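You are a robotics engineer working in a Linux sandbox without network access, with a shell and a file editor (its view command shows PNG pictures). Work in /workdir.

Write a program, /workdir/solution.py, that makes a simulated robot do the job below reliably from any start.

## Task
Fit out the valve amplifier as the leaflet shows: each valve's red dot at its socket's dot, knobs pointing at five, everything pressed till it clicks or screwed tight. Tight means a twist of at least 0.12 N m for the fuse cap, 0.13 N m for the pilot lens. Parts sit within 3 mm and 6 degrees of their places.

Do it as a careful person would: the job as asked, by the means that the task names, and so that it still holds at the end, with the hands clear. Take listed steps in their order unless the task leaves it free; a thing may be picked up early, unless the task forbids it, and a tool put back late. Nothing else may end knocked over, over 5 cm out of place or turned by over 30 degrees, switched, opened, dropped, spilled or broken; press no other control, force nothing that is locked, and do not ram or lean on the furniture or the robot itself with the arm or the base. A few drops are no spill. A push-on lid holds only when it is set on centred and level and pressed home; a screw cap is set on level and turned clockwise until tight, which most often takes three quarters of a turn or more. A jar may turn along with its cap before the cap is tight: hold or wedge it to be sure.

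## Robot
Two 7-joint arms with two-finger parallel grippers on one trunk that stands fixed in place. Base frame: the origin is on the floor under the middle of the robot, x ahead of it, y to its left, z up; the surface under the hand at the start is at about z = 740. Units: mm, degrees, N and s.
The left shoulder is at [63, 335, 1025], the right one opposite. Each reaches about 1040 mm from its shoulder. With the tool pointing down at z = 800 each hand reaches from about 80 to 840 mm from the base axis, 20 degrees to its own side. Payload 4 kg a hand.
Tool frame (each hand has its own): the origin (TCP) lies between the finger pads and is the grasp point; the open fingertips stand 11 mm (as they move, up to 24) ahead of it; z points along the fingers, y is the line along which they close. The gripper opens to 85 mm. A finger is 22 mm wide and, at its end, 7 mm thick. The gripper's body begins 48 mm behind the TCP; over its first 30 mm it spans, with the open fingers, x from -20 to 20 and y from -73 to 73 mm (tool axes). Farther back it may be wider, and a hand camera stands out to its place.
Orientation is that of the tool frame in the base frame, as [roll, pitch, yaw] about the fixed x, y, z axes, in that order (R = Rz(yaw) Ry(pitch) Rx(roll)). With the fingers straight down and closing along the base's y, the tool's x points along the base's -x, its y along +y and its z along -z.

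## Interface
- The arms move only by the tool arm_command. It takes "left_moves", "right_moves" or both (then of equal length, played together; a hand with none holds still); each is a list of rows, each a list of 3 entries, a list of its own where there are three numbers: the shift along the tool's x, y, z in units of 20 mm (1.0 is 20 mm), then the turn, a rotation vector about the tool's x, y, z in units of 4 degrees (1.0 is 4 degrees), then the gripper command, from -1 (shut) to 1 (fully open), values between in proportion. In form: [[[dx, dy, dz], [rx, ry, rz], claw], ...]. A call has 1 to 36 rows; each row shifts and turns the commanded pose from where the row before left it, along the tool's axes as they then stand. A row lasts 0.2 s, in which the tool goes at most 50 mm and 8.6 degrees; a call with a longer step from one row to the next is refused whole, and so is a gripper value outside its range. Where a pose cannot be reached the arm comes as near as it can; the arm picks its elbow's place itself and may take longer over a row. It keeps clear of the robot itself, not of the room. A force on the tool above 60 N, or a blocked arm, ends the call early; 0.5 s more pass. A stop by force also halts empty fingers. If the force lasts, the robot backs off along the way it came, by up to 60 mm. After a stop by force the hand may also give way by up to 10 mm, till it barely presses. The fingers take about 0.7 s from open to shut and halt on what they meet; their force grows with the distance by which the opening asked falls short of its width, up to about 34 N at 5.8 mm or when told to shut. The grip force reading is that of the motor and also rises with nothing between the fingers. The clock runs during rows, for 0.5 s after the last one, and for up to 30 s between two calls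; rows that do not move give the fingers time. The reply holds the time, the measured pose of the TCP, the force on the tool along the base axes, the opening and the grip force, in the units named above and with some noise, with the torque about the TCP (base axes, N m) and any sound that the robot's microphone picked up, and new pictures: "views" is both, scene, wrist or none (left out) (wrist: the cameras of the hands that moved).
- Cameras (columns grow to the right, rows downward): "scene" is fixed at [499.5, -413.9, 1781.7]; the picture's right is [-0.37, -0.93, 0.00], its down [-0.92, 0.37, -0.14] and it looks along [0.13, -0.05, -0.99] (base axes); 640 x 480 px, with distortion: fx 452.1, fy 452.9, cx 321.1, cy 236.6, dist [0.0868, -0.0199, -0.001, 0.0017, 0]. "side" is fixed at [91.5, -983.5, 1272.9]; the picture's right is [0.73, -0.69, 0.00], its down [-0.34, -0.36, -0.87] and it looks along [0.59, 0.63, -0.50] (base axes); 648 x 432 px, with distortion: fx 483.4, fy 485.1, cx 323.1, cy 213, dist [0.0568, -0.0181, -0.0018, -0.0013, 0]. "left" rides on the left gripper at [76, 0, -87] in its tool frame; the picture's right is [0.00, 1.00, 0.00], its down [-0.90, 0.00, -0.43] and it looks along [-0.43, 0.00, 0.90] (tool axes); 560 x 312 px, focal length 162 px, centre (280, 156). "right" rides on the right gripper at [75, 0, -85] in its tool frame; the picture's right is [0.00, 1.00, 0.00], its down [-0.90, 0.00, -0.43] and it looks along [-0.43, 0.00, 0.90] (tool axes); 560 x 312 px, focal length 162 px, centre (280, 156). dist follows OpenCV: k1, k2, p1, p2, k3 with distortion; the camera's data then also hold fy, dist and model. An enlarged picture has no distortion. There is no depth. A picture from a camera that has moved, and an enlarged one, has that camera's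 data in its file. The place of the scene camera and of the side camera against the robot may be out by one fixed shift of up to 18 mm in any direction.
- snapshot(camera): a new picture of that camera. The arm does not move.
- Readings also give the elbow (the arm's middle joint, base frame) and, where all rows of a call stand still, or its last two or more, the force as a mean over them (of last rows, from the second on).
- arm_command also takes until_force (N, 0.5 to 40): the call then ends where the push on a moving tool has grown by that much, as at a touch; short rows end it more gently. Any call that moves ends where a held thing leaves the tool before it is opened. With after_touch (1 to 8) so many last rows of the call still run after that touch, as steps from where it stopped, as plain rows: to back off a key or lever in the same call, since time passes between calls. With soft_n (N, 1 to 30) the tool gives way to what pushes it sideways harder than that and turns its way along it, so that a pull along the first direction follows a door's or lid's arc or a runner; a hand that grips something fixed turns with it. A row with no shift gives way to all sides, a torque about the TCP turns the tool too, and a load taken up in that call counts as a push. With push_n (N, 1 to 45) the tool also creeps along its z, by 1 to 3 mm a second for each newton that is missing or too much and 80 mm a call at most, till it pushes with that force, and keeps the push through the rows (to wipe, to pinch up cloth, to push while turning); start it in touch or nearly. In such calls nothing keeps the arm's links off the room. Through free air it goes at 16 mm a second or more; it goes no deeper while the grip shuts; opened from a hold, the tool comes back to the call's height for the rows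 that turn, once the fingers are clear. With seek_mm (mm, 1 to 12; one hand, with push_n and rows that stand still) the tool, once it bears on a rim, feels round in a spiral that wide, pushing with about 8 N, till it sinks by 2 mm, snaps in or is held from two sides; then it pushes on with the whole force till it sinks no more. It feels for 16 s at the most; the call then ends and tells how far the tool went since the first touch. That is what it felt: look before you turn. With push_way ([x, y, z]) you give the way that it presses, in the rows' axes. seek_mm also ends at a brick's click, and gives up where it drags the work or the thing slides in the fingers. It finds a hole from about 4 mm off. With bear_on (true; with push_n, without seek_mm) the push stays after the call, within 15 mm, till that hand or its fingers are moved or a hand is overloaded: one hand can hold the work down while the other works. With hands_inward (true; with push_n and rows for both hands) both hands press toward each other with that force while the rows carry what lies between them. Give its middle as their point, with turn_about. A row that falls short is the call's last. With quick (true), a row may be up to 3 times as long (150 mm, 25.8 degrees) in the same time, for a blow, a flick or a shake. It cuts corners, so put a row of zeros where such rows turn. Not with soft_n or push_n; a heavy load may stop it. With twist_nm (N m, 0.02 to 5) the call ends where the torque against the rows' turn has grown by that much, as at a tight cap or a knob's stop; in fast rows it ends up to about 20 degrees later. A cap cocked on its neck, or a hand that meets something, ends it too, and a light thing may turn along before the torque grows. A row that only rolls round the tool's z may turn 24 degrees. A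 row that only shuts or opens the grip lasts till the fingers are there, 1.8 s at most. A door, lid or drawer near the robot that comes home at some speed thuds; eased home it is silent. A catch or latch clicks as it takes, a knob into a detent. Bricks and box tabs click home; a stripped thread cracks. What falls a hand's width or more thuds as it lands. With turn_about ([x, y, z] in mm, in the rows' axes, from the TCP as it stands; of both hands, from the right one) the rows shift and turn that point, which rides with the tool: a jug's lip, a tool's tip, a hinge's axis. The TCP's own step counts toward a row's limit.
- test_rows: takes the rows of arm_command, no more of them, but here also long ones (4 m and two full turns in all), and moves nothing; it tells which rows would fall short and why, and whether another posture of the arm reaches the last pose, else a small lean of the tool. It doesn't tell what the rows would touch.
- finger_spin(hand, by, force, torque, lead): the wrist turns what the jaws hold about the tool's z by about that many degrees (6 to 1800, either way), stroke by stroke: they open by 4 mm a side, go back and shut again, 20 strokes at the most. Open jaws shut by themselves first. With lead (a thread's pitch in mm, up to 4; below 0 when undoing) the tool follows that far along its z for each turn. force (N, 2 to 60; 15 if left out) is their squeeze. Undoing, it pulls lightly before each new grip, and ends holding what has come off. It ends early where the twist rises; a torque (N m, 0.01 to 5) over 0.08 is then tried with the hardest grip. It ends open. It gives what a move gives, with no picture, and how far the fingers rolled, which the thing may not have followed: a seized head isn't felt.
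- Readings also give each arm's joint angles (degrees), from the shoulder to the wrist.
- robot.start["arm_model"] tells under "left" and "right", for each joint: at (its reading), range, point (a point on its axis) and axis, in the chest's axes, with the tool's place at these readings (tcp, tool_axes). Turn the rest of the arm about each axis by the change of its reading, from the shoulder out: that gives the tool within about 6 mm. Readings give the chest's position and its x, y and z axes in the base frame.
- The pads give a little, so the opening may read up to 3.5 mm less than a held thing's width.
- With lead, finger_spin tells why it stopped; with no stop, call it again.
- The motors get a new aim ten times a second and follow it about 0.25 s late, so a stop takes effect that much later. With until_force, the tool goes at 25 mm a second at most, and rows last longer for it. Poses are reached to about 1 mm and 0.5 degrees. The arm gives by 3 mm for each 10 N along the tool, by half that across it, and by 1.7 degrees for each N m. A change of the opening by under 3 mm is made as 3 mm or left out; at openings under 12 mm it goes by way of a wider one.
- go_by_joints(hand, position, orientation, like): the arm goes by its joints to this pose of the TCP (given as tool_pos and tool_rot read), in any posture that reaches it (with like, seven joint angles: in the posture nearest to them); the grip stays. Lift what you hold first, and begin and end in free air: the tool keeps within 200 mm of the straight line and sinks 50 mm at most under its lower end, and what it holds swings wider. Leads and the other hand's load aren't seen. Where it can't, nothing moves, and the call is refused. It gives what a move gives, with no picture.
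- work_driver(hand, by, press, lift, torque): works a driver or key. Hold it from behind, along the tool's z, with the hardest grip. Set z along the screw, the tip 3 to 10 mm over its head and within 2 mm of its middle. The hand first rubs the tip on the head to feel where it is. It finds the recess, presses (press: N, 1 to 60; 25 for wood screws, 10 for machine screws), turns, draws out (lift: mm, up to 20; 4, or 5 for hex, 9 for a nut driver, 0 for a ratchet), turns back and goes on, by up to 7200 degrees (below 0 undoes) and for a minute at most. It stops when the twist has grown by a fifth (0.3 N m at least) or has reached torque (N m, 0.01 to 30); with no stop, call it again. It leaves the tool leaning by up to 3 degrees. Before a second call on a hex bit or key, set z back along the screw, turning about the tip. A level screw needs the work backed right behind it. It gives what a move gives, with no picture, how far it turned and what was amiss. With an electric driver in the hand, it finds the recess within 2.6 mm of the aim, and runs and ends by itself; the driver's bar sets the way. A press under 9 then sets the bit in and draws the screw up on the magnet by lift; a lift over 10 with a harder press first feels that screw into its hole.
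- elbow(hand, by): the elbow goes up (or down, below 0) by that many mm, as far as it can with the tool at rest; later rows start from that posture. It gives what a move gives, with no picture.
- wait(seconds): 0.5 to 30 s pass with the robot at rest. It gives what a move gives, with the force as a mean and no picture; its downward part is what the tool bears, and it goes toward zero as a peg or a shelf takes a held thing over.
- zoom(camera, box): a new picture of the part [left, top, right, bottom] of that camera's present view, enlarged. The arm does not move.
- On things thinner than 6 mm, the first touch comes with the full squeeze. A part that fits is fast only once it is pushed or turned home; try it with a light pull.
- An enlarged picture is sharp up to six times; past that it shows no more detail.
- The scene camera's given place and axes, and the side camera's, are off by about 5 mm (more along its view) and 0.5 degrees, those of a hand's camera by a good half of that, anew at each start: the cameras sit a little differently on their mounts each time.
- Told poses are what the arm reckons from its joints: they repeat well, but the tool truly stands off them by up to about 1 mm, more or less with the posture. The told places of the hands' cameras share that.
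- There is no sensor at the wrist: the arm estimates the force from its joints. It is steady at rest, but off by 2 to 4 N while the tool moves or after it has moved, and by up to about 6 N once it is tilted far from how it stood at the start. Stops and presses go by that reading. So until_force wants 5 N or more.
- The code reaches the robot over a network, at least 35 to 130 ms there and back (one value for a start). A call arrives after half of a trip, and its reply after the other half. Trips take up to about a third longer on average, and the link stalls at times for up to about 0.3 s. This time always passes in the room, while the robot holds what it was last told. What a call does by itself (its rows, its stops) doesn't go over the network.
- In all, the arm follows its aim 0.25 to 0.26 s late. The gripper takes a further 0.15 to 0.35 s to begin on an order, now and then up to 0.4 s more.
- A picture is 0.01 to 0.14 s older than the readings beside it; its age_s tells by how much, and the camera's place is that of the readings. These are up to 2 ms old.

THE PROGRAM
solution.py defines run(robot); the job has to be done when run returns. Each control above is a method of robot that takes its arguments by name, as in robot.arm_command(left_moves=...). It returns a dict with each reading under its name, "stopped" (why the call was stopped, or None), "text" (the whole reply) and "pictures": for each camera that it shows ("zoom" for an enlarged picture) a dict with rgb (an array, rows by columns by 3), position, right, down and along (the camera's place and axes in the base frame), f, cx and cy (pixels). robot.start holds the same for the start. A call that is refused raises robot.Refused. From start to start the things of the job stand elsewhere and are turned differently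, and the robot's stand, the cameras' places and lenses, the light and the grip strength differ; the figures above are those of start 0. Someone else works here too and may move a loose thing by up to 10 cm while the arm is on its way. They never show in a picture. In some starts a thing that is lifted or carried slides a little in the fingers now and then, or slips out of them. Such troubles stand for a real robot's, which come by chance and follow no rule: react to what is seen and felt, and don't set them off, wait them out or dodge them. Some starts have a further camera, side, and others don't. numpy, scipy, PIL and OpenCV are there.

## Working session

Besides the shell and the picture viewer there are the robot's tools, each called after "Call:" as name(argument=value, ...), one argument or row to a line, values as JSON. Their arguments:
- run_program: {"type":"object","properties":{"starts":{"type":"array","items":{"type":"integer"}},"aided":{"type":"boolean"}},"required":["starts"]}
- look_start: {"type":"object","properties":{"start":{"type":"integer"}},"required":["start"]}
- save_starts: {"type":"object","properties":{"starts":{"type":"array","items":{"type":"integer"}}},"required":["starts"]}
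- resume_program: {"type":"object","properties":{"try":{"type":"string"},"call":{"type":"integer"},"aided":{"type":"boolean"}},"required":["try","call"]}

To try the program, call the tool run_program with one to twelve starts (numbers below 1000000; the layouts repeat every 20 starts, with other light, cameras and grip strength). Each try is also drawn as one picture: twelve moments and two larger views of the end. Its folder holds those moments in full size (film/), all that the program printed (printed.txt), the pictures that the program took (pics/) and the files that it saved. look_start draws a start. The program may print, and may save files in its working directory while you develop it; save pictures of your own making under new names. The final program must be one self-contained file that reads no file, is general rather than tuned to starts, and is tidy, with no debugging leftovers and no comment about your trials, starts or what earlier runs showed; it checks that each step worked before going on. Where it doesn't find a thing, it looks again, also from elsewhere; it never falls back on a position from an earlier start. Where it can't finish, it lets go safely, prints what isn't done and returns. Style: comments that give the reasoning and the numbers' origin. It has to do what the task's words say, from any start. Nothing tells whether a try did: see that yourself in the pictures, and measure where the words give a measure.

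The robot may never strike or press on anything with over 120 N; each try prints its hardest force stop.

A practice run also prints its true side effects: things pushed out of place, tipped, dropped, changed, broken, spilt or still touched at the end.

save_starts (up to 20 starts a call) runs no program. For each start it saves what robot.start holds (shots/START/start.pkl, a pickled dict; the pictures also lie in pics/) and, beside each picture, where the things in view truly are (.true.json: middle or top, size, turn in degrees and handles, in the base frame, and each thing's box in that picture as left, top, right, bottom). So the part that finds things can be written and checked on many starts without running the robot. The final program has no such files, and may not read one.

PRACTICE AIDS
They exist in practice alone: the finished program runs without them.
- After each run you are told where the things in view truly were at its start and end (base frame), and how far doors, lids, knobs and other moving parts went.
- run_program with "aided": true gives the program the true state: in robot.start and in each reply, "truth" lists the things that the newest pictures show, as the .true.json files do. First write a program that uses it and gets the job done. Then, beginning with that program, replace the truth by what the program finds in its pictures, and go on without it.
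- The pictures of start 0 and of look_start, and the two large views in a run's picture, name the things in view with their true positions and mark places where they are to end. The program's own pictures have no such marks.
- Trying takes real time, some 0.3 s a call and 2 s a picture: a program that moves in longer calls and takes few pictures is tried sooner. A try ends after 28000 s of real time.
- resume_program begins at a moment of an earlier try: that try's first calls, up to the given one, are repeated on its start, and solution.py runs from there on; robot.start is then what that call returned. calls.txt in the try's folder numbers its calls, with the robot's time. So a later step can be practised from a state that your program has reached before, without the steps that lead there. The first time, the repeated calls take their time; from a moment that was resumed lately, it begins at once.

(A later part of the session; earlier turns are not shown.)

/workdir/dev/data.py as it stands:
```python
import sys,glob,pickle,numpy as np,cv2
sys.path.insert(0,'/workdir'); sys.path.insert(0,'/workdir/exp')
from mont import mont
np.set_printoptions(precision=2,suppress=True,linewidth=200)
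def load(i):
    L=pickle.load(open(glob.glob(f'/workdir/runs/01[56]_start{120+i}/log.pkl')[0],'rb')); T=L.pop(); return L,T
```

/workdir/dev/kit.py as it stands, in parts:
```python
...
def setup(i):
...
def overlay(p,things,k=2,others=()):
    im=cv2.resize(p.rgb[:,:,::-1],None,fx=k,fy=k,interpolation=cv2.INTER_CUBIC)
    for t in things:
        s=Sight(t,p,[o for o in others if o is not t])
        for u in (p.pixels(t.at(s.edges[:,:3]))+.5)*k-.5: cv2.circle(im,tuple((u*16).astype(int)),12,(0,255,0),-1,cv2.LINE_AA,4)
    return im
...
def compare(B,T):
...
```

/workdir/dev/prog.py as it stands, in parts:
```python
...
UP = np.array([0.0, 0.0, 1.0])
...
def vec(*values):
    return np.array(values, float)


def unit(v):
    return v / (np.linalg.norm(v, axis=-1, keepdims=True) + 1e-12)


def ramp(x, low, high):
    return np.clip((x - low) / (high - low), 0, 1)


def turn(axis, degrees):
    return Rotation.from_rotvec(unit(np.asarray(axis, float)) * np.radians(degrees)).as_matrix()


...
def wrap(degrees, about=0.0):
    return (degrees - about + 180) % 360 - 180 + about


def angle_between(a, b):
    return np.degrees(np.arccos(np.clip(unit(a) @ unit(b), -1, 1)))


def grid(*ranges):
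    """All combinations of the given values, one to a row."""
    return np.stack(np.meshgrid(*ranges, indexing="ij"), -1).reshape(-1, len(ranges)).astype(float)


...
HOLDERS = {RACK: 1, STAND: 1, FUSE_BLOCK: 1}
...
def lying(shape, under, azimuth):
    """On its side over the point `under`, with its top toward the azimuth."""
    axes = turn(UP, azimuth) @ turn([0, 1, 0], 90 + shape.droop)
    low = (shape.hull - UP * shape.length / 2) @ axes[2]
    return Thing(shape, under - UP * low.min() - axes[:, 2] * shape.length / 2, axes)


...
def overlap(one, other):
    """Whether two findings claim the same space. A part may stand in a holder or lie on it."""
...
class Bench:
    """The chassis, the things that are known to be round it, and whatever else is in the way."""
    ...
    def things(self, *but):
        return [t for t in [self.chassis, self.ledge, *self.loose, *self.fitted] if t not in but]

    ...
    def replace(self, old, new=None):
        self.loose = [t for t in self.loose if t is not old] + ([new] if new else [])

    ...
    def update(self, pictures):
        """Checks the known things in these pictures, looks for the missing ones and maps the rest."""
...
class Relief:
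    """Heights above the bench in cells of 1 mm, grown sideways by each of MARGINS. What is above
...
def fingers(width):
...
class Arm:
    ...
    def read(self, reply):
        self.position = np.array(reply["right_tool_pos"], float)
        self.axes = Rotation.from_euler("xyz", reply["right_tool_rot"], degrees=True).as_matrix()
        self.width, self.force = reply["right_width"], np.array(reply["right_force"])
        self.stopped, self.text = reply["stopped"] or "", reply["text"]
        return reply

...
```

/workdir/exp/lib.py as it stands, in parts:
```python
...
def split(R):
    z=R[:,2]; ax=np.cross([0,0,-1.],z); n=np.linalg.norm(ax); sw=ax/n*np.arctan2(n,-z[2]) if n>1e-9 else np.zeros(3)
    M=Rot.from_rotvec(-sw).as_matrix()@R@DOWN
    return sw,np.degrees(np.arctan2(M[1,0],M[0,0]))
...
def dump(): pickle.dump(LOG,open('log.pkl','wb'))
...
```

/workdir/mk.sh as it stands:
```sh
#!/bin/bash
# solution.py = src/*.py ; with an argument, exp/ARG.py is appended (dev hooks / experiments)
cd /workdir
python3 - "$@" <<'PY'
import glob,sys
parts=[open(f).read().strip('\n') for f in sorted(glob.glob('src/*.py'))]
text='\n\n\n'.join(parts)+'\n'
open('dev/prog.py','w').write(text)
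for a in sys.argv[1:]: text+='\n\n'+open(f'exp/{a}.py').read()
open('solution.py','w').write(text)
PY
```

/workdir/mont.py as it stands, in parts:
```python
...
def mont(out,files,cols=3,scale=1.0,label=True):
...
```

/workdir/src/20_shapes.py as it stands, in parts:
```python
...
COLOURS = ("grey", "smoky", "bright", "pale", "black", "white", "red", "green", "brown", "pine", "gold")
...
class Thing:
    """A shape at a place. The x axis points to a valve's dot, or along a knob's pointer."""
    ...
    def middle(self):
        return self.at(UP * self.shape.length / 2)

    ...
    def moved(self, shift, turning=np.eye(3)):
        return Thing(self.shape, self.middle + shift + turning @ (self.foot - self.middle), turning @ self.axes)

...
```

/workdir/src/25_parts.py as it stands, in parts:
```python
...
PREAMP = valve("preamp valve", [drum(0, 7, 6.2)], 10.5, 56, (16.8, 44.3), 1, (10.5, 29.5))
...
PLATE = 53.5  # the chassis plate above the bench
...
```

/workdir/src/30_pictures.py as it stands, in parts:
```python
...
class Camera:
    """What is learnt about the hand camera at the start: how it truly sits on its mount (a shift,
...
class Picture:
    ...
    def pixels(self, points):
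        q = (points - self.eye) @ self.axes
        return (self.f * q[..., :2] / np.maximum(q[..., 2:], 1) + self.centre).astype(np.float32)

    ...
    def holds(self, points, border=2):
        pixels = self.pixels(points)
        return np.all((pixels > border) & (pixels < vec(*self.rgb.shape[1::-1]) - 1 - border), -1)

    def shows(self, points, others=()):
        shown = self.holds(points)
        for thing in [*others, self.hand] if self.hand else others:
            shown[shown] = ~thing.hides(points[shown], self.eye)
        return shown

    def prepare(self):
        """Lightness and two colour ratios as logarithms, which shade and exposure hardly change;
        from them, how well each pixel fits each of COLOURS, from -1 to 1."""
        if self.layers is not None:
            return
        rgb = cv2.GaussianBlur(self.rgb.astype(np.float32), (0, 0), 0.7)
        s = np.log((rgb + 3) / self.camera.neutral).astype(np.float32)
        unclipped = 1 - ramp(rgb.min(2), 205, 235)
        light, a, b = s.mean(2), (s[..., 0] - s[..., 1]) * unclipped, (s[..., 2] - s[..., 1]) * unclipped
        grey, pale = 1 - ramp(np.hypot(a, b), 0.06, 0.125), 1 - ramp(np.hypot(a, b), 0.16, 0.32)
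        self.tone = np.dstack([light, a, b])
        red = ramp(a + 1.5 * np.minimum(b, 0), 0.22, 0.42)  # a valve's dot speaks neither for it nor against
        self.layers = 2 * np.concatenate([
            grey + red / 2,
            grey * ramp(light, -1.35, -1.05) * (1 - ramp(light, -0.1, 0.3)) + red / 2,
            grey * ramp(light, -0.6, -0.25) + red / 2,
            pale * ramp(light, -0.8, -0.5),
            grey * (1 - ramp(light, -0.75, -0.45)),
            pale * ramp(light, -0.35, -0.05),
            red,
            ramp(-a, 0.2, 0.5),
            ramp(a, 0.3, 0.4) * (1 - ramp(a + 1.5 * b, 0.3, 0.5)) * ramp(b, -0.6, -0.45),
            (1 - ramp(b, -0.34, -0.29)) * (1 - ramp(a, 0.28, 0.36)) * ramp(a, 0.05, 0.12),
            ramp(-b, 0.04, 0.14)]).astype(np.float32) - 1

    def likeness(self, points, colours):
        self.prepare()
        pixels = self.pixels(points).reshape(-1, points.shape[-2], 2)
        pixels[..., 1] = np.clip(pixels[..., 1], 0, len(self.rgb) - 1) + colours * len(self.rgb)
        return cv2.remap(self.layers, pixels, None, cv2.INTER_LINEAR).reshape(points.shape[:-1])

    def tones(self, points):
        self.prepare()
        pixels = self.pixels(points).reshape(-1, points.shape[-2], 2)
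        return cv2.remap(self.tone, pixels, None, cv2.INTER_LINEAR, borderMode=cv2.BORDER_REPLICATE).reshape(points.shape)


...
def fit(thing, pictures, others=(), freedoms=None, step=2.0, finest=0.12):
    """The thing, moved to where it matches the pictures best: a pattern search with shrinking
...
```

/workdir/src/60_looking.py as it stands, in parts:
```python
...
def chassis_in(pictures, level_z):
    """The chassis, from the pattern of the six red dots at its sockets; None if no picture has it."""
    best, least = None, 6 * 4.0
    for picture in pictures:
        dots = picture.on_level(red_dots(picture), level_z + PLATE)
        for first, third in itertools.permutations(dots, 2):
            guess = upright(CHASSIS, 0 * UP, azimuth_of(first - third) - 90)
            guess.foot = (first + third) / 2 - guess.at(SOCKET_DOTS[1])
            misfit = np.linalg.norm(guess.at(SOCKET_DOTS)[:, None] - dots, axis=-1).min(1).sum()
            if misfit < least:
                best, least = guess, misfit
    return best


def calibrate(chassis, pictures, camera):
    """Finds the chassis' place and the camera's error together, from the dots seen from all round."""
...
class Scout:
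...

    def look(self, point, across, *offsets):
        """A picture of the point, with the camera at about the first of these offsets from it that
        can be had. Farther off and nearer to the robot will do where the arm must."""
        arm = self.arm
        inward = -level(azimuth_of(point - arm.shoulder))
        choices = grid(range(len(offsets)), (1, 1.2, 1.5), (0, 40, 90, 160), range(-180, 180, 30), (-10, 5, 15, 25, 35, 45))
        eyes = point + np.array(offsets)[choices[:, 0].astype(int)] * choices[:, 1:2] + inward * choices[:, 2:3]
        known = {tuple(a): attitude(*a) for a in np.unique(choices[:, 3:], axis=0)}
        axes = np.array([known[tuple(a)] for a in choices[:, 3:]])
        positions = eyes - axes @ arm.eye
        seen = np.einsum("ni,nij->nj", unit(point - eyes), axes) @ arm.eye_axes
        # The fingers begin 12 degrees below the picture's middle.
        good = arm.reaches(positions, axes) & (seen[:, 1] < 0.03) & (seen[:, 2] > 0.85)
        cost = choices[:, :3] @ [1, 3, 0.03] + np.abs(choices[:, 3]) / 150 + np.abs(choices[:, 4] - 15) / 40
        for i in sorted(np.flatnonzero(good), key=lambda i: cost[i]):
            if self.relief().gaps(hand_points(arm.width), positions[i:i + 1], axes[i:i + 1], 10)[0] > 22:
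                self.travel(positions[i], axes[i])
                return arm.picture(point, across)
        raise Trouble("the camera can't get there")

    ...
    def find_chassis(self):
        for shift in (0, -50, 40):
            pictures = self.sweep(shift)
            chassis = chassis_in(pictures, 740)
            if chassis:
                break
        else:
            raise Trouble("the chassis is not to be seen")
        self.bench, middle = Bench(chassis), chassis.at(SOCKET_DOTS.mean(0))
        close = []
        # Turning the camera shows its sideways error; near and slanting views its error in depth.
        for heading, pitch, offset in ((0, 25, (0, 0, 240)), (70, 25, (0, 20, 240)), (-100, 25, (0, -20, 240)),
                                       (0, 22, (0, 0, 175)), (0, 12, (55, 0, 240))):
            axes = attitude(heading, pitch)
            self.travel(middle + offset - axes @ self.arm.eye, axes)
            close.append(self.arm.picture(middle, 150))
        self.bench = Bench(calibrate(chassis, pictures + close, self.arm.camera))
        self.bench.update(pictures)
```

```bash
cd /workdir; python3 - <<'EOF'
s=open('src/60_looking.py').read()
s=s.replace('''    def look(self, point, across, *offsets):
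        """A picture of the point, with the camera at about the first of these offsets from it that
        can be had. Farther off and nearer to the robot will do where the arm must."""''','''    def look(self, point, across, *offsets, heading=0):
        """A picture of the point, with the camera at about the first of these offsets from it that
        can be had. Farther off and nearer to the robot will do where the arm must."""''')
s=s.replace("np.abs(choices[:, 3]) / 150 +","np.abs(wrap(choices[:, 3] - heading)) / (150 - 120 * bool(heading)) +")
a=s.index("        close = []\n"); b=s.index("        self.bench = Bench(calibrate")
s=s[:a]+'''        # Turning the camera shows its sideways error; near and slanting views its error in depth.
        close = [self.look(middle, 150, vec(*offset), heading=heading) for heading, offset in (
            (0, (0, 0, 240)), (60, (0, 20, 240)), (-90, (0, -20, 240)), (0, (0, 0, 175)), (0, (55, 0, 240)))]
'''+s[b:]
open('src/60_looking.py','w').write(s)
EOF
./mk.sh e14
cat >> dev/kit.py <<'EOF'
import glob,json,os
def raw_pics(run):
    out=[]
    for f in sorted(glob.glob(f'/workdir/runs/{run}/pics/*_zoom.json')):
        d=json.load(open(f)); d['rgb']=cv2.imread(f[:-4]+'png')[:,:,::-1].copy(); out.append(d)
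    return out
SWEEPS={int(r.split('start')[-1])%20:os.path.basename(r) for r in glob.glob('/workdir/runs/02[012]_start*')}
def sweep_of(run,n=17):
    run=SWEEPS.get(run,run); cam=Camera(); P=[Picture(d,cam) for d in raw_pics(run)[:n]]
    for p in P:
        R=p.told_axes@np.array([[0,-.902,-.431],[1,0,0],[0,-.431,.902]]).T; p.hand=Thing(fingers(85),p.told_eye-R@vec(75,0,-85),R)
    return P,calibrate(chassis_in(P[:12],740),P,cam)
EOF
cat > dev/t5.py <<'EOF'
from kit import *
for i in map(int,sys.argv[1:]):
    P,ch=sweep_of(i); T=load(i)[1]; S=P[:12]; B=Bench(ch); t0=time.time()
    B.update(S); t1=time.time()
    rest=[f for f in B.last_found if not any(overlap(f,t) for t in B.loose) and f.score>0.45]
    print(i,'%.1f'%(t1-t0),[round(float(x.score),2) for x in B.loose if x.shape in HOLDERS],[o for o in compare(B,T) if 'lens' not in o[:16]],'| unused:',['%s %s %.2f'%(f.shape.name[:6],f.middle[:2].round(),f.score) for f in sorted(rest,key=lambda f:-f.score)[:2]],flush=True)
    pickle.dump(([(x.shape.name,x.foot,x.axes,x.score) for x in B.loose],B.clutter,ch.foot,ch.yaw),open(f'/workdir/dev/bench{i}.pkl','wb'))
    if len(sys.argv)==2:
        mont('../v/a.png',[overlay(p,B.loose,1,B.things()) for p in S],3)
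        cv2.imwrite('../v/b.png',cv2.flip(Relief(B.level,B.things(),B.clutter).grown[1]*np.uint8(2),-1))
EOF
cat > dev/all.sh <<'EOF'
#!/bin/bash
cd /workdir/dev; export OMP_NUM_THREADS=1 OPENBLAS_NUM_THREADS=1
python3 $1 0 1 2 3 4 5 6 7 8 9 > /tmp/o1 2>&1 & python3 $1 10 11 12 13 14 15 16 17 18 19 > /tmp/o2 2>&1; wait; cat /tmp/o1 /tmp/o2
EOF
chmod +x dev/all.sh; dev/all.sh t5.py
```

```text
0 11.5 [0.99, 1.49] ['low power valve 0.68', 'low power valve 0.72', 'none:rail stand'] | unused: ['preamp [623. -55.] 1.44', 'preamp [623.   2.] 1.38']
1 10.5 [1.25, 0.66, 1.48] ['low power valve 0.74'] | unused: ['preamp [553.  15.] 0.58', 'preamp [625. -55.] 0.53']
2 12.7 [0.88, 0.72, 1.52] ['MISS rectifier valve [624.0, -153.0, 756.0] t93', 'MISS preamp valve [484.0, -283.0, 750.0] t91', 'EXTRA rectifier valve [ 619. -151.  758.] False 0.90', 'EXTRA preamp valve [ 495. -289.  753.] False 1.07'] | unused: ['preamp [624. -53.] 1.53', 'preamp [623.   4.] 1.45']
3 13.9 [0.78, 1.59] ['MISS power valve [646.0, -193.0, 798.0] t0', 'MISS preamp valve [707.0, -248.0, 782.0] t0', 'MISS preamp valve [647.0, -249.0, 782.0] t0', 'EXTRA power valve [ 647. -193.  791.] True 0.69', 'none:valve rack', 'none:preamp valve'] | unused: ['preamp [624. -54.] 1.48', 'preamp [624.   3.] 1.40']
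4 12.9 [1.45, 1.54] ['low power valve 0.67', 'MISS preamp valve [746.0, -220.0, 750.0] t91', 'MISS power valve [697.0, -175.0, 776.0] t92', 'EXTRA preamp valve [ 745. -230.  751.] False 1.13', 'none:rail stand'] | unused: ['preamp [624. -55.] 1.51', 'preamp [623.   3.] 1.41']
5 9.1 [0.69, 1.56] ['MISS pilot bulb [579.0, -443.0, 752.0] t0', 'MISS power valve [645.0, -189.0, 798.0] t0', 'MISS power valve [481.0, -315.0, 756.0] t92', 'MISS preamp valve [705.0, -245.0, 782.0] t0', 'MISS shield can [499.0, -624.0, 754.0] t90', 'MISS preamp valve [645.0, -245.0, 782.0] t0', 'MISS preamp valve [426.0, -348.0, 750.0] t91', 'MISS shield can [445.0, -403.0, 754.0] t90', 'MISS pointer knob [452.0, -509.0, 750.0] t0', 'MISS pointer knob [601.0, -588.0, 750.0] t0', 'EXTRA power valve [ 645. -189.  789.] True 0.75', 'EXTRA shield can [ 934. -656.  754.] False 0.87', 'EXTRA preamp valve [ 833. -352.  750.] False 0.87', 'EXTRA preamp valve [ 646. -248.  768.] True 0.63', 'EXTRA pilot bulb [683. -46. 752.] True 1.43', 'none:valve rack', 'none:power valve', 'none:preamp valve', 'none:shield can', 'none:knob', 'none:fuse cap'] | unused: ['preamp [624. -54.] 1.46', 'preamp [624.   3.] 1.38']
6 10.2 [1.35, 0.62, 1.54] ['low fuse cap 0.73'] | unused: ['preamp [624. -54.] 1.50', 'preamp [624.   3.] 1.40']
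7 10.5 [1.14, 1.43] ['MISS preamp valve [714.0, -297.0, 750.0] t91', 'MISS preamp valve [593.0, -321.0, 750.0] t91', 'EXTRA preamp valve [ 600. -327.  752.] False 0.94', 'EXTRA preamp valve [ 721. -294.  752.] False 0.94', 'none:rail stand'] | unused: ['preamp [624. -55.] 1.53', 'preamp [624.   3.] 1.44']
8 14.4 [1.47, 1.55] ['low fuse cap 0.70', 'none:rail stand'] | unused: ['preamp [624. -54.] 1.54', 'preamp [624.   3.] 1.41']
9 10.9 [1.07, 0.66, 1.51] ['MISS power valve [645.0, -189.0, 798.0] t0', 'MISS preamp valve [653.0, -291.0, 750.0] t91', 'EXTRA preamp valve [ 647. -292.  750.] False 1.22', 'none:power valve'] | unused: ['preamp [624. -55.] 1.50', 'preamp [624.   3.] 1.39']
10 12.6 [1.18, 0.65, 1.39] ['low fuse cap 0.74'] | unused: ['preamp [624. -56.] 1.48', 'preamp [624.   2.] 1.39']
11 7.5 [1.55] ['MISS pilot bulb [614.0, -609.0, 752.0] t0', 'MISS rectifier valve [662.0, -169.0, 791.0] t0', 'MISS power valve [603.0, -158.0, 798.0] t0', 'MISS power valve [544.0, -146.0, 798.0] t0', 'MISS shield can [566.0, -322.0, 754.0] t90', 'MISS preamp valve [592.0, -213.0, 782.0] t0', 'MISS shield can [446.0, -594.0, 754.0] t90', 'MISS preamp valve [494.0, -158.0, 750.0] t91', 'MISS shield can [457.0, -346.0, 754.0] t90', 'MISS pointer knob [450.0, -482.0, 750.0] t0', 'MISS pointer knob [531.0, -592.0, 750.0] t0', 'MISS pointer knob [577.0, -730.0, 750.0] t0', 'MISS fuse cap [544.0, -493.0, 750.0] t0', 'EXTRA rectifier valve [ 661. -170.  783.] True 0.92', 'EXTRA shield can [ 930. -665.  754.] False 0.81', 'EXTRA preamp valve [ 834. -351.  751.] False 0.84', 'EXTRA pilot bulb [ 652. -884.  752.] True 1.46', 'none:valve rack', 'none:rail stand', 'none:power valve', 'none:preamp valve', 'none:shield can', 'none:knob', 'none:fuse cap'] | unused: ['preamp [624. -54.] 1.49', 'preamp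 [624.   4.] 1.41']
12 9.0 [0.71, 1.57] ['MISS pilot bulb [451.0, -473.0, 752.0] t0', 'MISS rectifier valve [641.0, -133.0, 759.0] t98', 'MISS power valve [590.0, -184.0, 798.0] t0', 'MISS power valve [533.0, -168.0, 798.0] t0', 'MISS shield can [578.0, -366.0, 754.0] t90', 'MISS preamp valve [575.0, -238.0, 782.0] t0', 'MISS shield can [512.0, -486.0, 754.0] t90', 'MISS preamp valve [459.0, -211.0, 750.0] t91', 'MISS shield can [496.0, -393.0, 754.0] t90', 'MISS pointer knob [593.0, -520.0, 750.0] t0', 'MISS pointer knob [572.0, -626.0, 750.0] t0', 'MISS pointer knob [456.0, -617.0, 750.0] t0', 'EXTRA rectifier valve [ 645. -137.  756.] False 0.64', 'EXTRA shield can [ 931. -681.  754.] False 0.90', 'EXTRA shield can [ 971. -655.  754.] False 0.80', 'EXTRA shield can [ 972. -685.  768.] True 0.68', 'EXTRA preamp valve [ 836. -353.  751.] False 0.86', 'EXTRA pilot bulb [684. -45. 752.] True 1.48', 'none:valve rack', 'none:power valve', 'none:preamp valve', 'none:knob'] | unused: ['preamp [624. -54.] 1.50', 'pilot  [629. -45.] 1.43']
13 13.5 [1.49, 0.69, 1.34] ['MISS rectifier valve [688.0, -108.0, 756.0] t94', 'low power valve 0.70', 'MISS preamp valve [645.0, -245.0, 782.0] t0', 'MISS preamp valve [521.0, -258.0, 750.0] t91', 'EXTRA preamp valve [685. -79. 754.] False 1.11', 'EXTRA preamp valve [ 515. -270.  754.] False 1.09', 'none:rectifier valve'] | unused: ['preamp [588. -31.] 1.43', 'preamp [624.   2.] 1.41']
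14 12.4 [1.16, 1.55] ['MISS pilot bulb [719.0, -804.0, 752.0] t0', 'EXTRA pilot bulb [ 810. -126.  753.] True 1.44', 'none:rail stand'] | unused: ['preamp [624. -55.] 1.53', 'preamp [624.   2.] 1.40']
15 10.7 [0.61, 0.64, 1.55] [] | unused: ['preamp [624. -55.] 1.51', 'preamp [624.   2.] 1.41']
16 10.6 [1.37, 0.65, 1.62] [] | unused: ['preamp [624. -54.] 1.52', 'preamp [623.   4.] 1.42']
17 10.0 [0.84, 0.64, 1.59] ['MISS rectifier valve [721.0, -141.0, 783.0] t0', 'low power valve 0.74', 'none:rectifier valve'] | unused: ['preamp [624. -55.] 1.48', 'preamp [623.   3.] 1.40']
18 10.8 [1.41, 0.72, 1.61] ['MISS preamp valve [497.0, -203.0, 750.0] t91', 'EXTRA preamp valve [634. -32. 768.] True 1.54'] | unused: ['preamp [624.   2.] 1.40', 'preamp [ 496. -204.] 1.00']
19 12.0 [0.78, 0.66, 1.67] [] | unused: ['preamp [624. -53.] 1.52', 'preamp [624.   5.] 1.42']
```

```bash
cd /workdir; python3 - <<'EOF'
s=open('src/60_looking.py').read()
s=s.replace("""            if misfit < least:
""","""            if misfit < least and abs(guess.yaw) < 90:  # the pattern is the same from behind
""")
open('src/60_looking.py','w').write(s)
EOF
./mk.sh e14
cat > dev/t7.py <<'EOF'
from kit import *
ims=[];ims2=[]
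for i in range(20):
    P,ch=sweep_of(i); T=load(i)[1]; r=[t for t in T if 'rail' in t['name']]; c=vec(*np.mean([t['centre'][:2] for t in r],0),760)
    p=min([p for p in P[:12] if p.holds(c,10)],key=lambda p:angle_between(p.eye-c,UP))
    xs=grid(np.arange(880,480,-1.6),np.arange(-30,-350,-1.6)); W=np.insert(xs,2,760,1).reshape(250,200,3)
    out=np.zeros((250,200,3),np.uint8); lay=np.zeros((250,200),np.uint8); best=np.full((250,200),9.)
    for p in P[:12]:
        sl=np.where(p.holds(W),np.linalg.norm(unit(p.eye-W)[...,:2],axis=-1),9); m=sl<best; best[m]=sl[m]
        out[m]=cv2.remap(p.rgb,p.pixels(W),None,1)[m][:,::-1]; lay[m]=((p.likeness(W,np.full(200,COLOURS.index('pine')))+1)*127)[m]
    cv2.putText(out,str(i),(2,12),0,.5,(0,255,255)); ims.append(out); ims2.append(np.dstack([lay]*3))
mont('../v/a.png',ims[:10]+ims2[:10]+ims[10:]+ims2[10:],10)
EOF
cd dev; python3 t7.py
```

```text
(no output)
```

View /workdir/v/a.png

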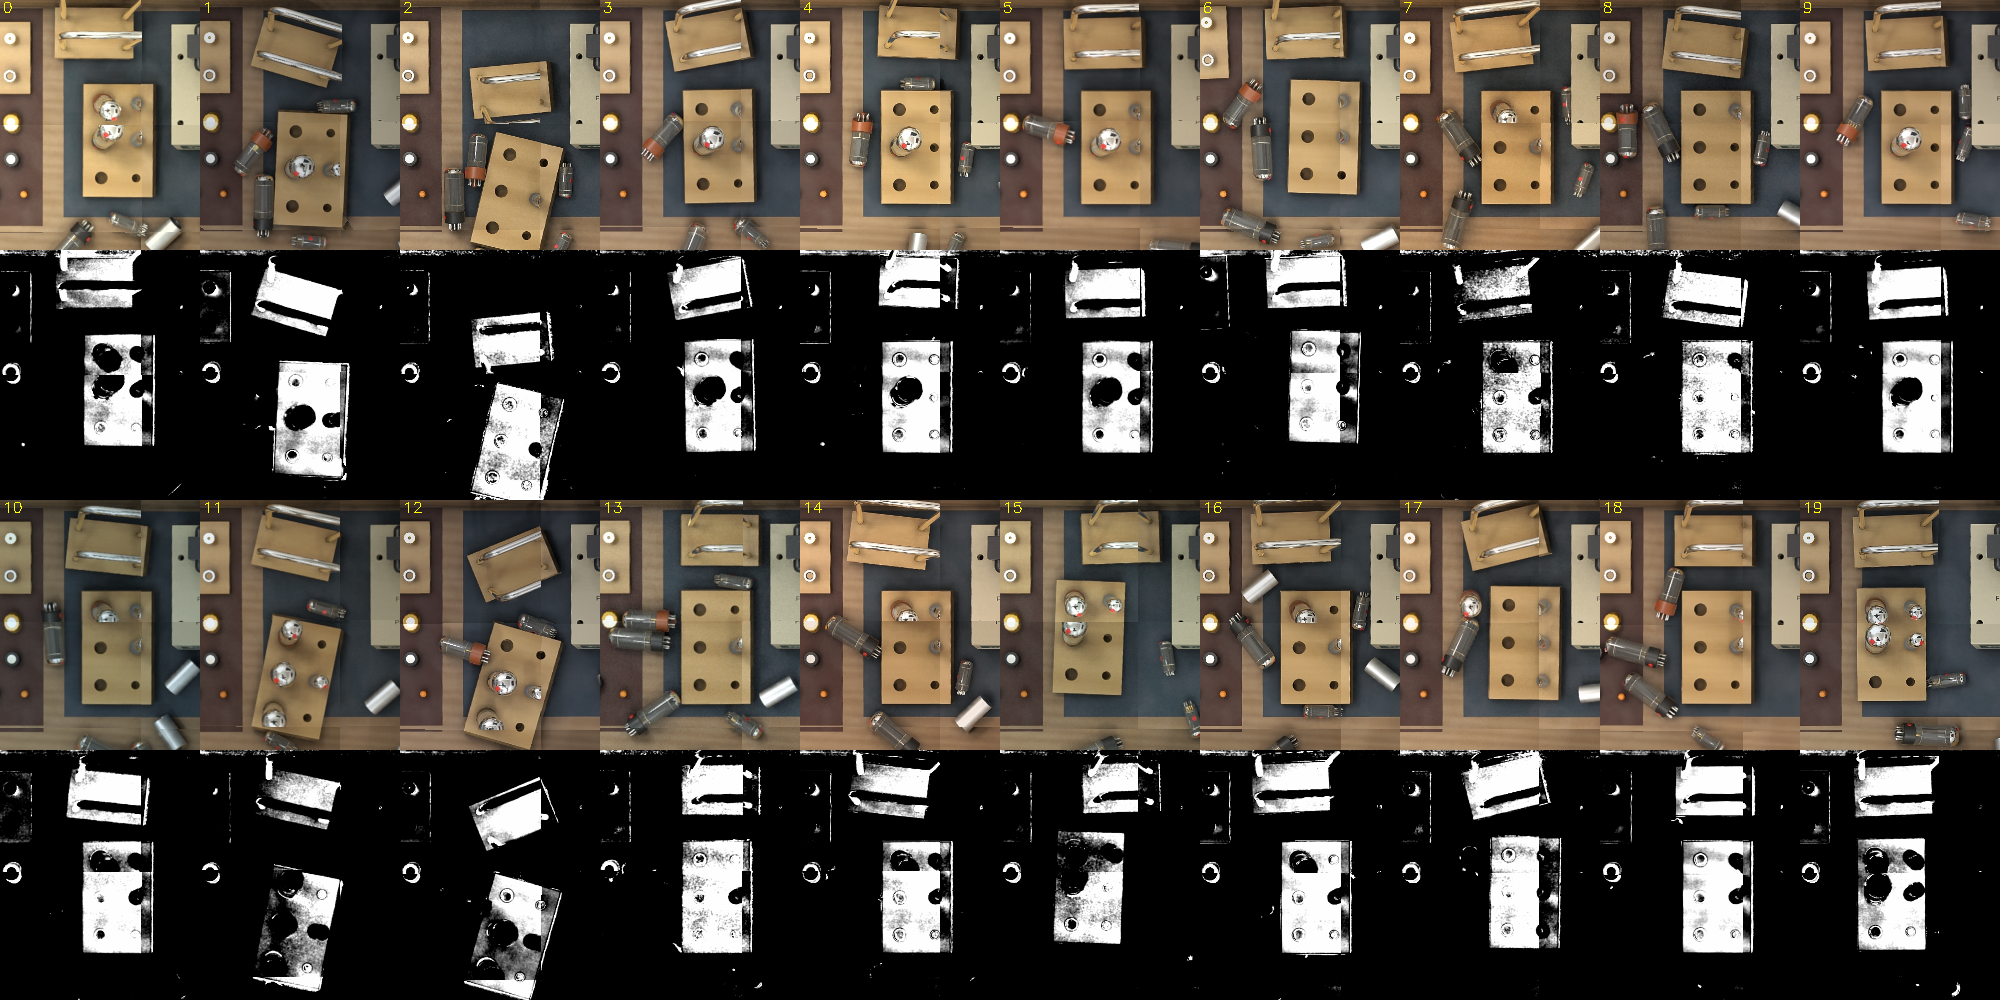

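```bash
cd /workdir; cat > dev/t8.py <<'EOF'
from kit import *
for i in range(20):
    P,ch=sweep_of(i); T=load(i)[1]; r=[t for t in T if 'rail' in t['name']]; c=vec(*np.mean([t['centre'][:2] for t in r],0),760)
    def st(pts):
        o=[]
        for p in P[:12]:
            m=p.shows(pts)
            if m.sum()>len(pts)*.5: o.append(np.median(p.tones(pts[m]),0))
        o=np.array(o); return '%s..%s'%(o.min(0),o.max(0))
    g=lambda c,r: c+np.insert(grid(np.arange(-r,r,2),np.arange(-r,r,2)),2,0,1)
    print(i,'stand',st(g(c,20)),'rack',st(g(vec(620,-200,762),25)),'wood',st(g(vec(450,-750,740),40)),st(g(vec(500,-200,740),20)),'plate',st(g(vec(690,-440,794),30)))
EOF
cd dev; python3 t8.py | sed 's/  */ /g'
```

```text
0 stand [-0.05 0.17 -0.33]..[-0.02 0.18 -0.26] rack [-0.03 0.04 -0.34]..[ 0.01 0.19 -0.07] wood [-0.41 0.18 -0.27]..[-0.31 0.21 -0.22] [-0.31 0.17 -0.24]..[-0.17 0.19 -0.22] plate [ 0.02 0.05 -0.16]..[ 0.18 0.06 -0.12]
1 stand [-0.1 0.17 -0.36]..[-0.03 0.19 -0.29] rack [-0.35 0.19 -0.33]..[-0.2 0.2 -0.31] wood [-0.41 0.2 -0.27]..[-0.28 0.21 -0.24] [-0.53 0.13 -0.19]..[-0.5 0.17 -0.14] plate [ 0.06 0.05 -0.15]..[ 0.07 0.05 -0.15]
2 stand [-0.14 0.17 -0.36]..[-0.07 0.19 -0.3 ] rack [-0.11 0.17 -0.35]..[ 0. 0.18 -0.29] wood [-0.39 0.18 -0.27]..[-0.31 0.21 -0.22] [-0.08 0.17 -0.36]..[ 0.1 0.19 -0.29] plate [-0.04 0.04 -0.16]..[ 0.27 0.05 -0.11]
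3 stand [-0.16 0.16 -0.36]..[-0.04 0.19 -0.25] rack [-0.2 0.17 -0.34]..[-0.17 0.19 -0.3 ] wood [-0.43 0.19 -0.26]..[-0.28 0.22 -0.21] [-0.52 0.18 -0.21]..[-0.45 0.18 -0.2 ] plate [-0.04 0.05 -0.15]..[ 0.16 0.06 -0.11]
4 stand [-0.16 0.16 -0.37]..[-0.13 0.19 -0.27] rack [-0.13 0.17 -0.35]..[-0.11 0.18 -0.3 ] wood [-0.3 0.19 -0.28]..[-0.27 0.22 -0.23] [-0.29 0.13 -0.23]..[-0.21 0.18 -0.16] plate [-0.06 0.04 -0.16]..[ 0.17 0.06 -0.12]
5 stand [-0.14 0.17 -0.35]..[-0.14 0.19 -0.28] rack [-0.31 0.13 -0.33]..[-0.07 0.18 -0.2 ] wood [-0.48 0.18 -0.27]..[-0.21 0.22 -0.21] [-0.25 0.18 -0.24]..[-0.1 0.2 -0.22] plate [-0.1 0.04 -0.16]..[ 0.16 0.05 -0.11]
6 stand [-0.2 0.16 -0.35]..[-0.11 0.18 -0.28] rack [-0.04 0.16 -0.34]..[ 0.04 0.18 -0.29] wood [-0.36 0.17 -0.27]..[-0.17 0.21 -0.21] [-0.38 0.15 -0.23]..[-0.21 0.17 -0.2 ] plate [-0.03 0.04 -0.16]..[ 0.17 0.05 -0.13]
7 stand [-0.1 0.15 -0.33]..[-0.06 0.18 -0.25] rack [-0.01 0.16 -0.34]..[ 0.14 0.18 -0.28] wood [-0.35 0.19 -0.26]..[-0.27 0.21 -0.21] [-0.22 0.19 -0.22]..[-0.09 0.2 -0.21] plate [-0.03 0.04 -0.15]..[ 0.16 0.05 -0.09]
8 stand [-0.23 0.16 -0.35]..[ 0. 0.18 -0.26] rack [-0.07 0.17 -0.35]..[ 0.08 0.18 -0.29] wood [-0.44 0.18 -0.28]..[-0.32 0.22 -0.22] [-0.31 0.18 -0.24]..[-0.18 0.19 -0.22] plate [ 0.04 0.04 -0.15]..[ 0.08 0.05 -0.12]
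9 stand [-0.15 0.16 -0.36]..[-0.06 0.18 -0.28] rack [-0.08 0.16 -0.34]..[-0.03 0.17 -0.3 ] wood [-0.42 0.18 -0.27]..[-0.26 0.2 -0.22] [-0.23 0.18 -0.25]..[-0.12 0.19 -0.22] plate [-0. 0.04 -0.15]..[ 0.11 0.05 -0.12]
10 stand [-0.2 0.17 -0.36]..[-0.01 0.19 -0.29] rack [-0.03 0.17 -0.35]..[ 0.01 0.18 -0.3 ] wood [-0.39 0.18 -0.25]..[-0.28 0.2 -0.2 ] [-0.49 0.18 -0.21]..[-0.38 0.18 -0.2 ] plate [-0.01 0.04 -0.16]..[ 0.18 0.05 -0.11]
11 stand [-0.05 0.15 -0.33]..[-0.04 0.18 -0.25] rack [-0.2 0.17 -0.33]..[-0.15 0.2 -0.28] wood [-0.55 0.19 -0.27]..[-0.32 0.22 -0.21] [-0.58 0.18 -0.3 ]..[-0.09 0.2 -0.23] plate [-0.06 0.04 -0.15]..[ 0.18 0.05 -0.09]
12 stand [-0.29 0.16 -0.36]..[-0.09 0.2 -0.26] rack [-0.18 0.18 -0.33]..[-0.14 0.2 -0.29] wood [-0.47 0.19 -0.26]..[-0.31 0.21 -0.2 ] [-0.25 0.18 -0.33]..[-0.1 0.2 -0.27] plate [-0.01 0.04 -0.15]..[ 0.11 0.05 -0.11]
13 stand [-0.14 0.16 -0.36]..[-0.01 0.19 -0.26] rack [-0.03 0.17 -0.35]..[ 0.11 0.19 -0.29] wood [-0.4 0.18 -0.27]..[-0.35 0.21 -0.22] [-0.29 0.18 -0.24]..[-0.18 0.2 -0.22] plate [ 0.05 0.04 -0.15]..[ 0.18 0.05 -0.11]
14 stand [-0.07 0.17 -0.34]..[-0.02 0.18 -0.27] rack [-0.13 0.17 -0.34]..[-0.03 0.18 -0.29] wood [-0.46 0.18 -0.27]..[-0.31 0.21 -0.22] [-0.85 0.06 -0.2 ]..[-0.67 0.17 -0.07] plate [-0.04 0.04 -0.15]..[ 0.16 0.05 -0.12]
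15 stand [-0.13 0.16 -0.35]..[-0.1 0.2 -0.27] rack [-0.11 0.17 -0.34]..[ 0.03 0.18 -0.3 ] wood [-0.39 0.18 -0.27]..[-0.33 0.21 -0.22] [-0.69 0.08 -0.2 ]..[-0.53 0.17 -0.11] plate [-0.04 0.04 -0.15]..[ 0.14 0.05 -0.11]
16 stand [-0.17 0.16 -0.35]..[-0.04 0.18 -0.27] rack [ 0.03 0.16 -0.35]..[ 0.15 0.18 -0.29] wood [-0.35 0.18 -0.28]..[-0.2 0.21 -0.22] [-0.41 0.18 -0.25]..[-0.16 0.19 -0.22] plate [-0.01 0.04 -0.16]..[ 0.12 0.05 -0.12]
17 stand [-0.2 0.16 -0.37]..[-0.06 0.19 -0.28] rack [-0.06 0.17 -0.35]..[ 0.1 0.18 -0.29] wood [-0.44 0.17 -0.28]..[-0.24 0.21 -0.22] [-0.22 0.17 -0.25]..[-0.12 0.18 -0.23] plate [ 0. 0.04 -0.16]..[ 0.13 0.05 -0.12]
18 stand [-0.19 0.17 -0.37]..[-0.08 0.19 -0.27] rack [-0.01 0.17 -0.34]..[ 0.02 0.19 -0.29] wood [-0.32 0.19 -0.27]..[-0.3 0.21 -0.22] [-0.5 0.13 -0.17]..[-0.36 0.15 -0.14] plate [-0. 0.05 -0.15]..[ 0.13 0.06 -0.11]
19 stand [-0.25 0.16 -0.36]..[-0.03 0.18 -0.27] rack [-0.18 0.17 -0.35]..[-0.09 0.18 -0.31] wood [-0.38 0.19 -0.28]..[-0.25 0.22 -0.23] [-0.78 0.05 -0.17]..[-0.63 0.13 -0.07] plate [ 0.02 0.05 -0.16]..[ 0.16 0.05 -0.13]
```

```bash
cd /workdir; cat > dev/t8.py <<'EOF'
from kit import *
rows=[]
g=lambda c,r: c+np.insert(grid(np.arange(-r,r,2),np.arange(-r,r,2)),2,0,1)
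for i in range(20):
    P,ch=sweep_of(i)
    for j,pts in enumerate((g(vec(690,-400,794),20),g(vec(690,-640,794),12),g(vec(830,-820,740),20),g(vec(420,-770,740),20),g(vec(420,-470,740),30))):
        o=[]
        for p in P:
            m=p.shows(pts)
            if m.sum()>len(pts)*.5:
                s=np.log(p.rgb.reshape(-1,3).mean(0)); s2=np.log((p.rgb.reshape(-1,3)**2.2).mean(0))/2.2
                o.append([*np.median(p.tones(pts[m]),0),s.mean(),s[0]-s[1],s[2]-s[1],s2.mean(),s2[0]-s2[1],s2[2]-s2[1]])
        if len(o)>1: rows.append(np.array(o)-np.mean(o,0))
    print(i,P[0].camera.neutral,np.array([p.rgb.mean() for p in P]).round())
R=np.concatenate(rows)
for k in range(3):
    for off in (3,6):
        x,y=R[:,off+k],R[:,k]; s=x@y/(x@x); print(k,off,'slope %.2f std before %.3f after %.3f'%(s,y.std(),(y-s*x).std()))
EOF
cd dev; python3 t8.py | sed 's/  */ /g'
```

```text
0 [173.12 175. 165.31] [111. 117. 120. 128. 120. 112. 108. 98. 86. 101. 118. 115. 123. 121.]
1 [125.56 127. 127.16] [ 77. 95. 89. 97. 77. 84. 80. 78. 63. 71. 84. 80. 102. 99. 83. 97. 99.]
2 [161.71 161. 156.07] [ 98. 110. 117. 118. 92. 102. 109. 91. 77. 91. 101. 95. 123. 124.]
3 [164.56 165. 163. ] [107. 108. 109. 121. 97. 104. 105. 98. 88. 100. 110. 102. 132. 120. 112. 114. 121.]
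4 [178.83 177. 167.63] [123. 132. 117. 128. 118. 123. 112. 102. 91. 107. 109. 112. 164. 129. 119. 127. 139.]
5 [158.86 154. 146.82] [114. 93. 111. 110. 105. 103. 91. 92. 86. 96. 93. 94. 115. 113. 104. 117. 120.]
6 [175.98 175. 171.09] [123. 122. 135. 121. 103. 117. 115. 115. 92. 109. 116. 102. 138. 124. 114. 133. 132.]
7 [168.37 158. 139.88] [113. 112. 102. 119. 98. 115. 98. 92. 84. 92. 99. 98. 125. 116. 100. 110. 120.]
8 [155.05 153. 149.13] [101. 96. 101. 103. 90. 107. 88. 85. 76. 83. 102. 83. 119. 110.]
9 [154.1 149. 147.4] [107. 101. 101. 111. 102. 112. 90. 83. 75. 85. 99. 92. 113. 115. 109. 116. 117.]
10 [124.61 136. 136.41] [ 89. 88. 89. 96. 79. 85. 87. 75. 64. 73. 89. 74. 100. 84. 85. 100. 107.]
11 [126.51 126. 119.07] [81. 71. 88. 89. 80. 83. 74. 69. 61. 76. 75. 79. 94. 94. 78. 94. 98.]
12 [143.64 144. 144.5 ] [ 88. 87. 89. 105. 89. 95. 86. 80. 68. 83. 88. 72. 114. 99. 99. 103. 111.]
13 [148.39 154. 152.6 ] [ 96. 107. 107. 105. 93. 109. 94. 80. 70. 87. 106. 96. 112. 118. 114. 120. 116.]
14 [173.12 164. 156.07] [109. 107. 107. 112. 92. 104. 97. 96. 79. 102. 109. 106. 131. 127. 96. 120. 126.]
15 [144.59 151. 145.66] [ 94. 96. 94. 107. 83. 99. 92. 79. 77. 90. 94. 99. 115. 112. 102. 112. 106.]
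16 [150.29 148. 143.35] [110. 104. 106. 96. 96. 110. 89. 94. 75. 83. 98. 86. 111. 107. 106. 106. 120.]
17 [168.37 164. 158.38] [119. 107. 108. 121. 98. 117. 103. 97. 87. 99. 112. 98. 125. 119. 104. 124. 135.]
18 [166.47 162. 156.07] [111. 123. 117. 109. 101. 105. 93. 93. 74. 98. 104. 95. 125. 117.]
19 [156.95 159. 158.38] [108. 109. 102. 113. 91. 101. 88. 95. 78. 98. 104. 84. 119. 112. 109. 109. 117.]
0 3 slope 0.05 std before 0.064 after 0.064
0 6 slope -0.03 std before 0.064 after 0.064
1 3 slope -0.03 std before 0.006 after 0.006
1 6 slope -0.02 std before 0.006 after 0.006
2 3 slope -0.06 std before 0.017 after 0.017
2 6 slope -0.08 std before 0.017 after 0.016
```

```bash
cd /workdir; python3 - <<'EOF'
s=open('src/30_pictures.py').read()
s=s.replace("(1 - ramp(b, -0.34, -0.29)) * (1 - ramp(a, 0.28, 0.36)) * ramp(a, 0.05, 0.12),","ramp(-a - b, 0.055, 0.1) * (1 - ramp(a, 0.28, 0.36)) * ramp(a, 0.07, 0.12),")
open('src/30_pictures.py','w').write(s)
EOF
./mk.sh e14; dev/all.sh t5.py | cut -c1-420
```

```text
0 12.5 [1.41, 1.34, 1.66] ['low power valve 0.72'] | unused: ['preamp [623. -55.] 1.44', 'preamp [623.   2.] 1.38']
1 11.9 [1.59, 1.43, 1.73] ['low power valve 0.74'] | unused: ['preamp [553.  15.] 0.58', 'preamp [625. -55.] 0.53']
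2 12.5 [1.67, 1.53, 1.78] ['MISS rectifier valve [624.0, -153.0, 756.0] t93', 'MISS preamp valve [484.0, -283.0, 750.0] t91', 'EXTRA rectifier valve [ 619. -151.  758.] False 0.91', 'EXTRA preamp valve [ 495. -289.  753.] False 1.07'] | unused: ['preamp [624. -53.] 1.53', 'preamp [623.   4.] 1.45']
3 11.7 [1.54, 1.32, 1.75] ['low power valve 0.72'] | unused: ['preamp [624. -54.] 1.48', 'preamp [624.   3.] 1.40']
4 13.1 [1.75, 1.51, 1.74] ['low power valve 0.67', 'MISS preamp valve [746.0, -220.0, 750.0] t91', 'MISS power valve [697.0, -175.0, 776.0] t92', 'EXTRA preamp valve [ 745. -230.  751.] False 1.14'] | unused: ['preamp [624. -55.] 1.51', 'preamp [623.   3.] 1.41']
5 11.2 [1.54, 1.4, 1.69] ['low power valve 0.72'] | unused: ['preamp [624. -54.] 1.46', 'preamp [624.   3.] 1.38']
6 13.0 [1.72, 1.5, 1.79] ['low fuse cap 0.73'] | unused: ['preamp [624. -54.] 1.50', 'preamp [624.   3.] 1.40']
7 12.7 [1.59, 1.23, 1.68] ['MISS preamp valve [714.0, -297.0, 750.0] t91', 'MISS preamp valve [593.0, -321.0, 750.0] t91', 'EXTRA preamp valve [ 600. -327.  752.] False 0.94', 'EXTRA preamp valve [ 721. -294.  752.] False 0.94'] | unused: ['preamp [624. -55.] 1.53', 'preamp [624.   3.] 1.44']
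8 12.9 [1.8, 1.39, 1.71] ['low fuse cap 0.70'] | unused: ['preamp [624. -54.] 1.54', 'preamp [624.   3.] 1.41']
9 11.5 [1.76, 1.53, 1.69] ['low power valve 0.68', 'MISS preamp valve [653.0, -291.0, 750.0] t91', 'EXTRA preamp valve [ 647. -292.  750.] False 1.22'] | unused: ['preamp [624. -55.] 1.50', 'preamp [624.   3.] 1.39']
10 11.7 [1.53, 1.42, 1.69] ['low fuse cap 0.74'] | unused: ['preamp [624. -56.] 1.48', 'preamp [624.   2.] 1.39']
11 10.6 [1.09, 1.13, 1.69] ['MISS rectifier valve [662.0, -169.0, 791.0] t0', 'MISS power valve [603.0, -158.0, 798.0] t0', 'MISS preamp valve [705.0, -231.0, 750.0] t91', 'EXTRA rectifier valve [ 601. -159.  792.] True 1.51', 'EXTRA power valve [ 660. -167.  799.] True 0.65', 'EXTRA preamp valve [ 707. -222.  751.] False 0.89'] | unused: ['preamp [624. -54.] 1.49', 'preamp [623.   3.] 1.41']
12 12.6 [1.25, 1.44, 1.72] [] | unused: ['preamp [624. -54.] 1.51', 'preamp [624.   4.] 1.40']
13 12.3 [1.81, 1.43, 1.63] ['MISS rectifier valve [688.0, -108.0, 756.0] t94', 'low power valve 0.70', 'MISS preamp valve [645.0, -245.0, 782.0] t0', 'MISS preamp valve [521.0, -258.0, 750.0] t91', 'EXTRA preamp valve [685. -79. 754.] False 1.11', 'EXTRA preamp valve [ 515. -270.  754.] False 1.09', 'none:rectifier valve'] | unused: ['preamp [588. -31.] 1.43', 'preamp [624.   2.] 1.41']
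14 11.7 [1.55, 1.44, 1.76] [] | unused: ['preamp [624. -55.] 1.53', 'preamp [624.   2.] 1.40']
15 11.0 [1.33, 1.36, 1.69] [] | unused: ['preamp [624. -55.] 1.51', 'preamp [624.   2.] 1.41']
16 10.4 [1.65, 1.54, 1.77] [] | unused: ['preamp [624. -54.] 1.52', 'preamp [623.   4.] 1.42']
17 14.4 [1.6, 1.45, 1.74] ['MISS rectifier valve [721.0, -141.0, 783.0] t0', 'low power valve 0.74', 'none:rectifier valve'] | unused: ['preamp [624. -55.] 1.48', 'preamp [623.   3.] 1.40']
18 11.5 [1.73, 1.51, 1.7] ['MISS preamp valve [497.0, -203.0, 750.0] t91', 'EXTRA preamp valve [634. -32. 768.] True 1.54'] | unused: ['preamp [624.   2.] 1.40', 'preamp [ 496. -204.] 1.00']
19 11.3 [1.3, 1.52, 1.81] [] | unused: ['preamp [624. -53.] 1.52', 'preamp [624.   5.] 1.42']
```

```bash
cd /workdir; cat > dev/t9.py <<'EOF'
from kit import *
def flipped(t): return t.moved(0,turn(UP,180)@turn(np.cross(UP,t.axes[:,2]),0))
def strip(p,t,k=3.2):
    W=t.middle+grid(np.arange(-16,16,1/k),np.arange(-38,38,1/k))@np.array([unit(np.cross(UP,t.axes[:,2])),t.axes[:,2]])
    n=len(np.arange(-16,16,1/k)); return cv2.remap(p.rgb,p.pixels(W).reshape(n,-1,2),None,cv2.INTER_CUBIC)[:,:,::-1].copy()
ims=[]
for i in range(20):
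    P,ch=sweep_of(i); Q,T,_=setup(i)
    for t in T:
        if t['name']!='preamp valve' or t['tilt']<45: continue
        c=vec(*t['centre']); 
        cl=[q for q in Q[17:] if q.holds(c,60) and np.linalg.norm(q.eye-c)<260]
        for tag,S in (('s',sorted([p for p in P[:12] if p.shows(c+vec(30,0,0)*[[1],[-1]]).all()],key=lambda p:angle_between(p.eye-c,UP))[:2]),('c',cl[:1])):
            if not S: continue
            F=[fit(lying(PREAMP,vec(c[0]-.5,c[1]-.7,ch.foot[2]-PLATE),t['yaw']+a),S,step=1) for a in (90,-90)]
            F.sort(key=lambda f:-f.score); im=strip(S[0],F[0]); cv2.putText(im,'%d%s %.2f %.2f d%.0f'%(i,tag,F[0].score,F[1].score,np.linalg.norm(F[0].middle[:2]-c[:2])),(2,12),0,.45,(0,255,255)); ims.append(im)
mont('../v/a.png',ims,7)
EOF
cd dev; python3 t9.py
```

```text
(no output)
```

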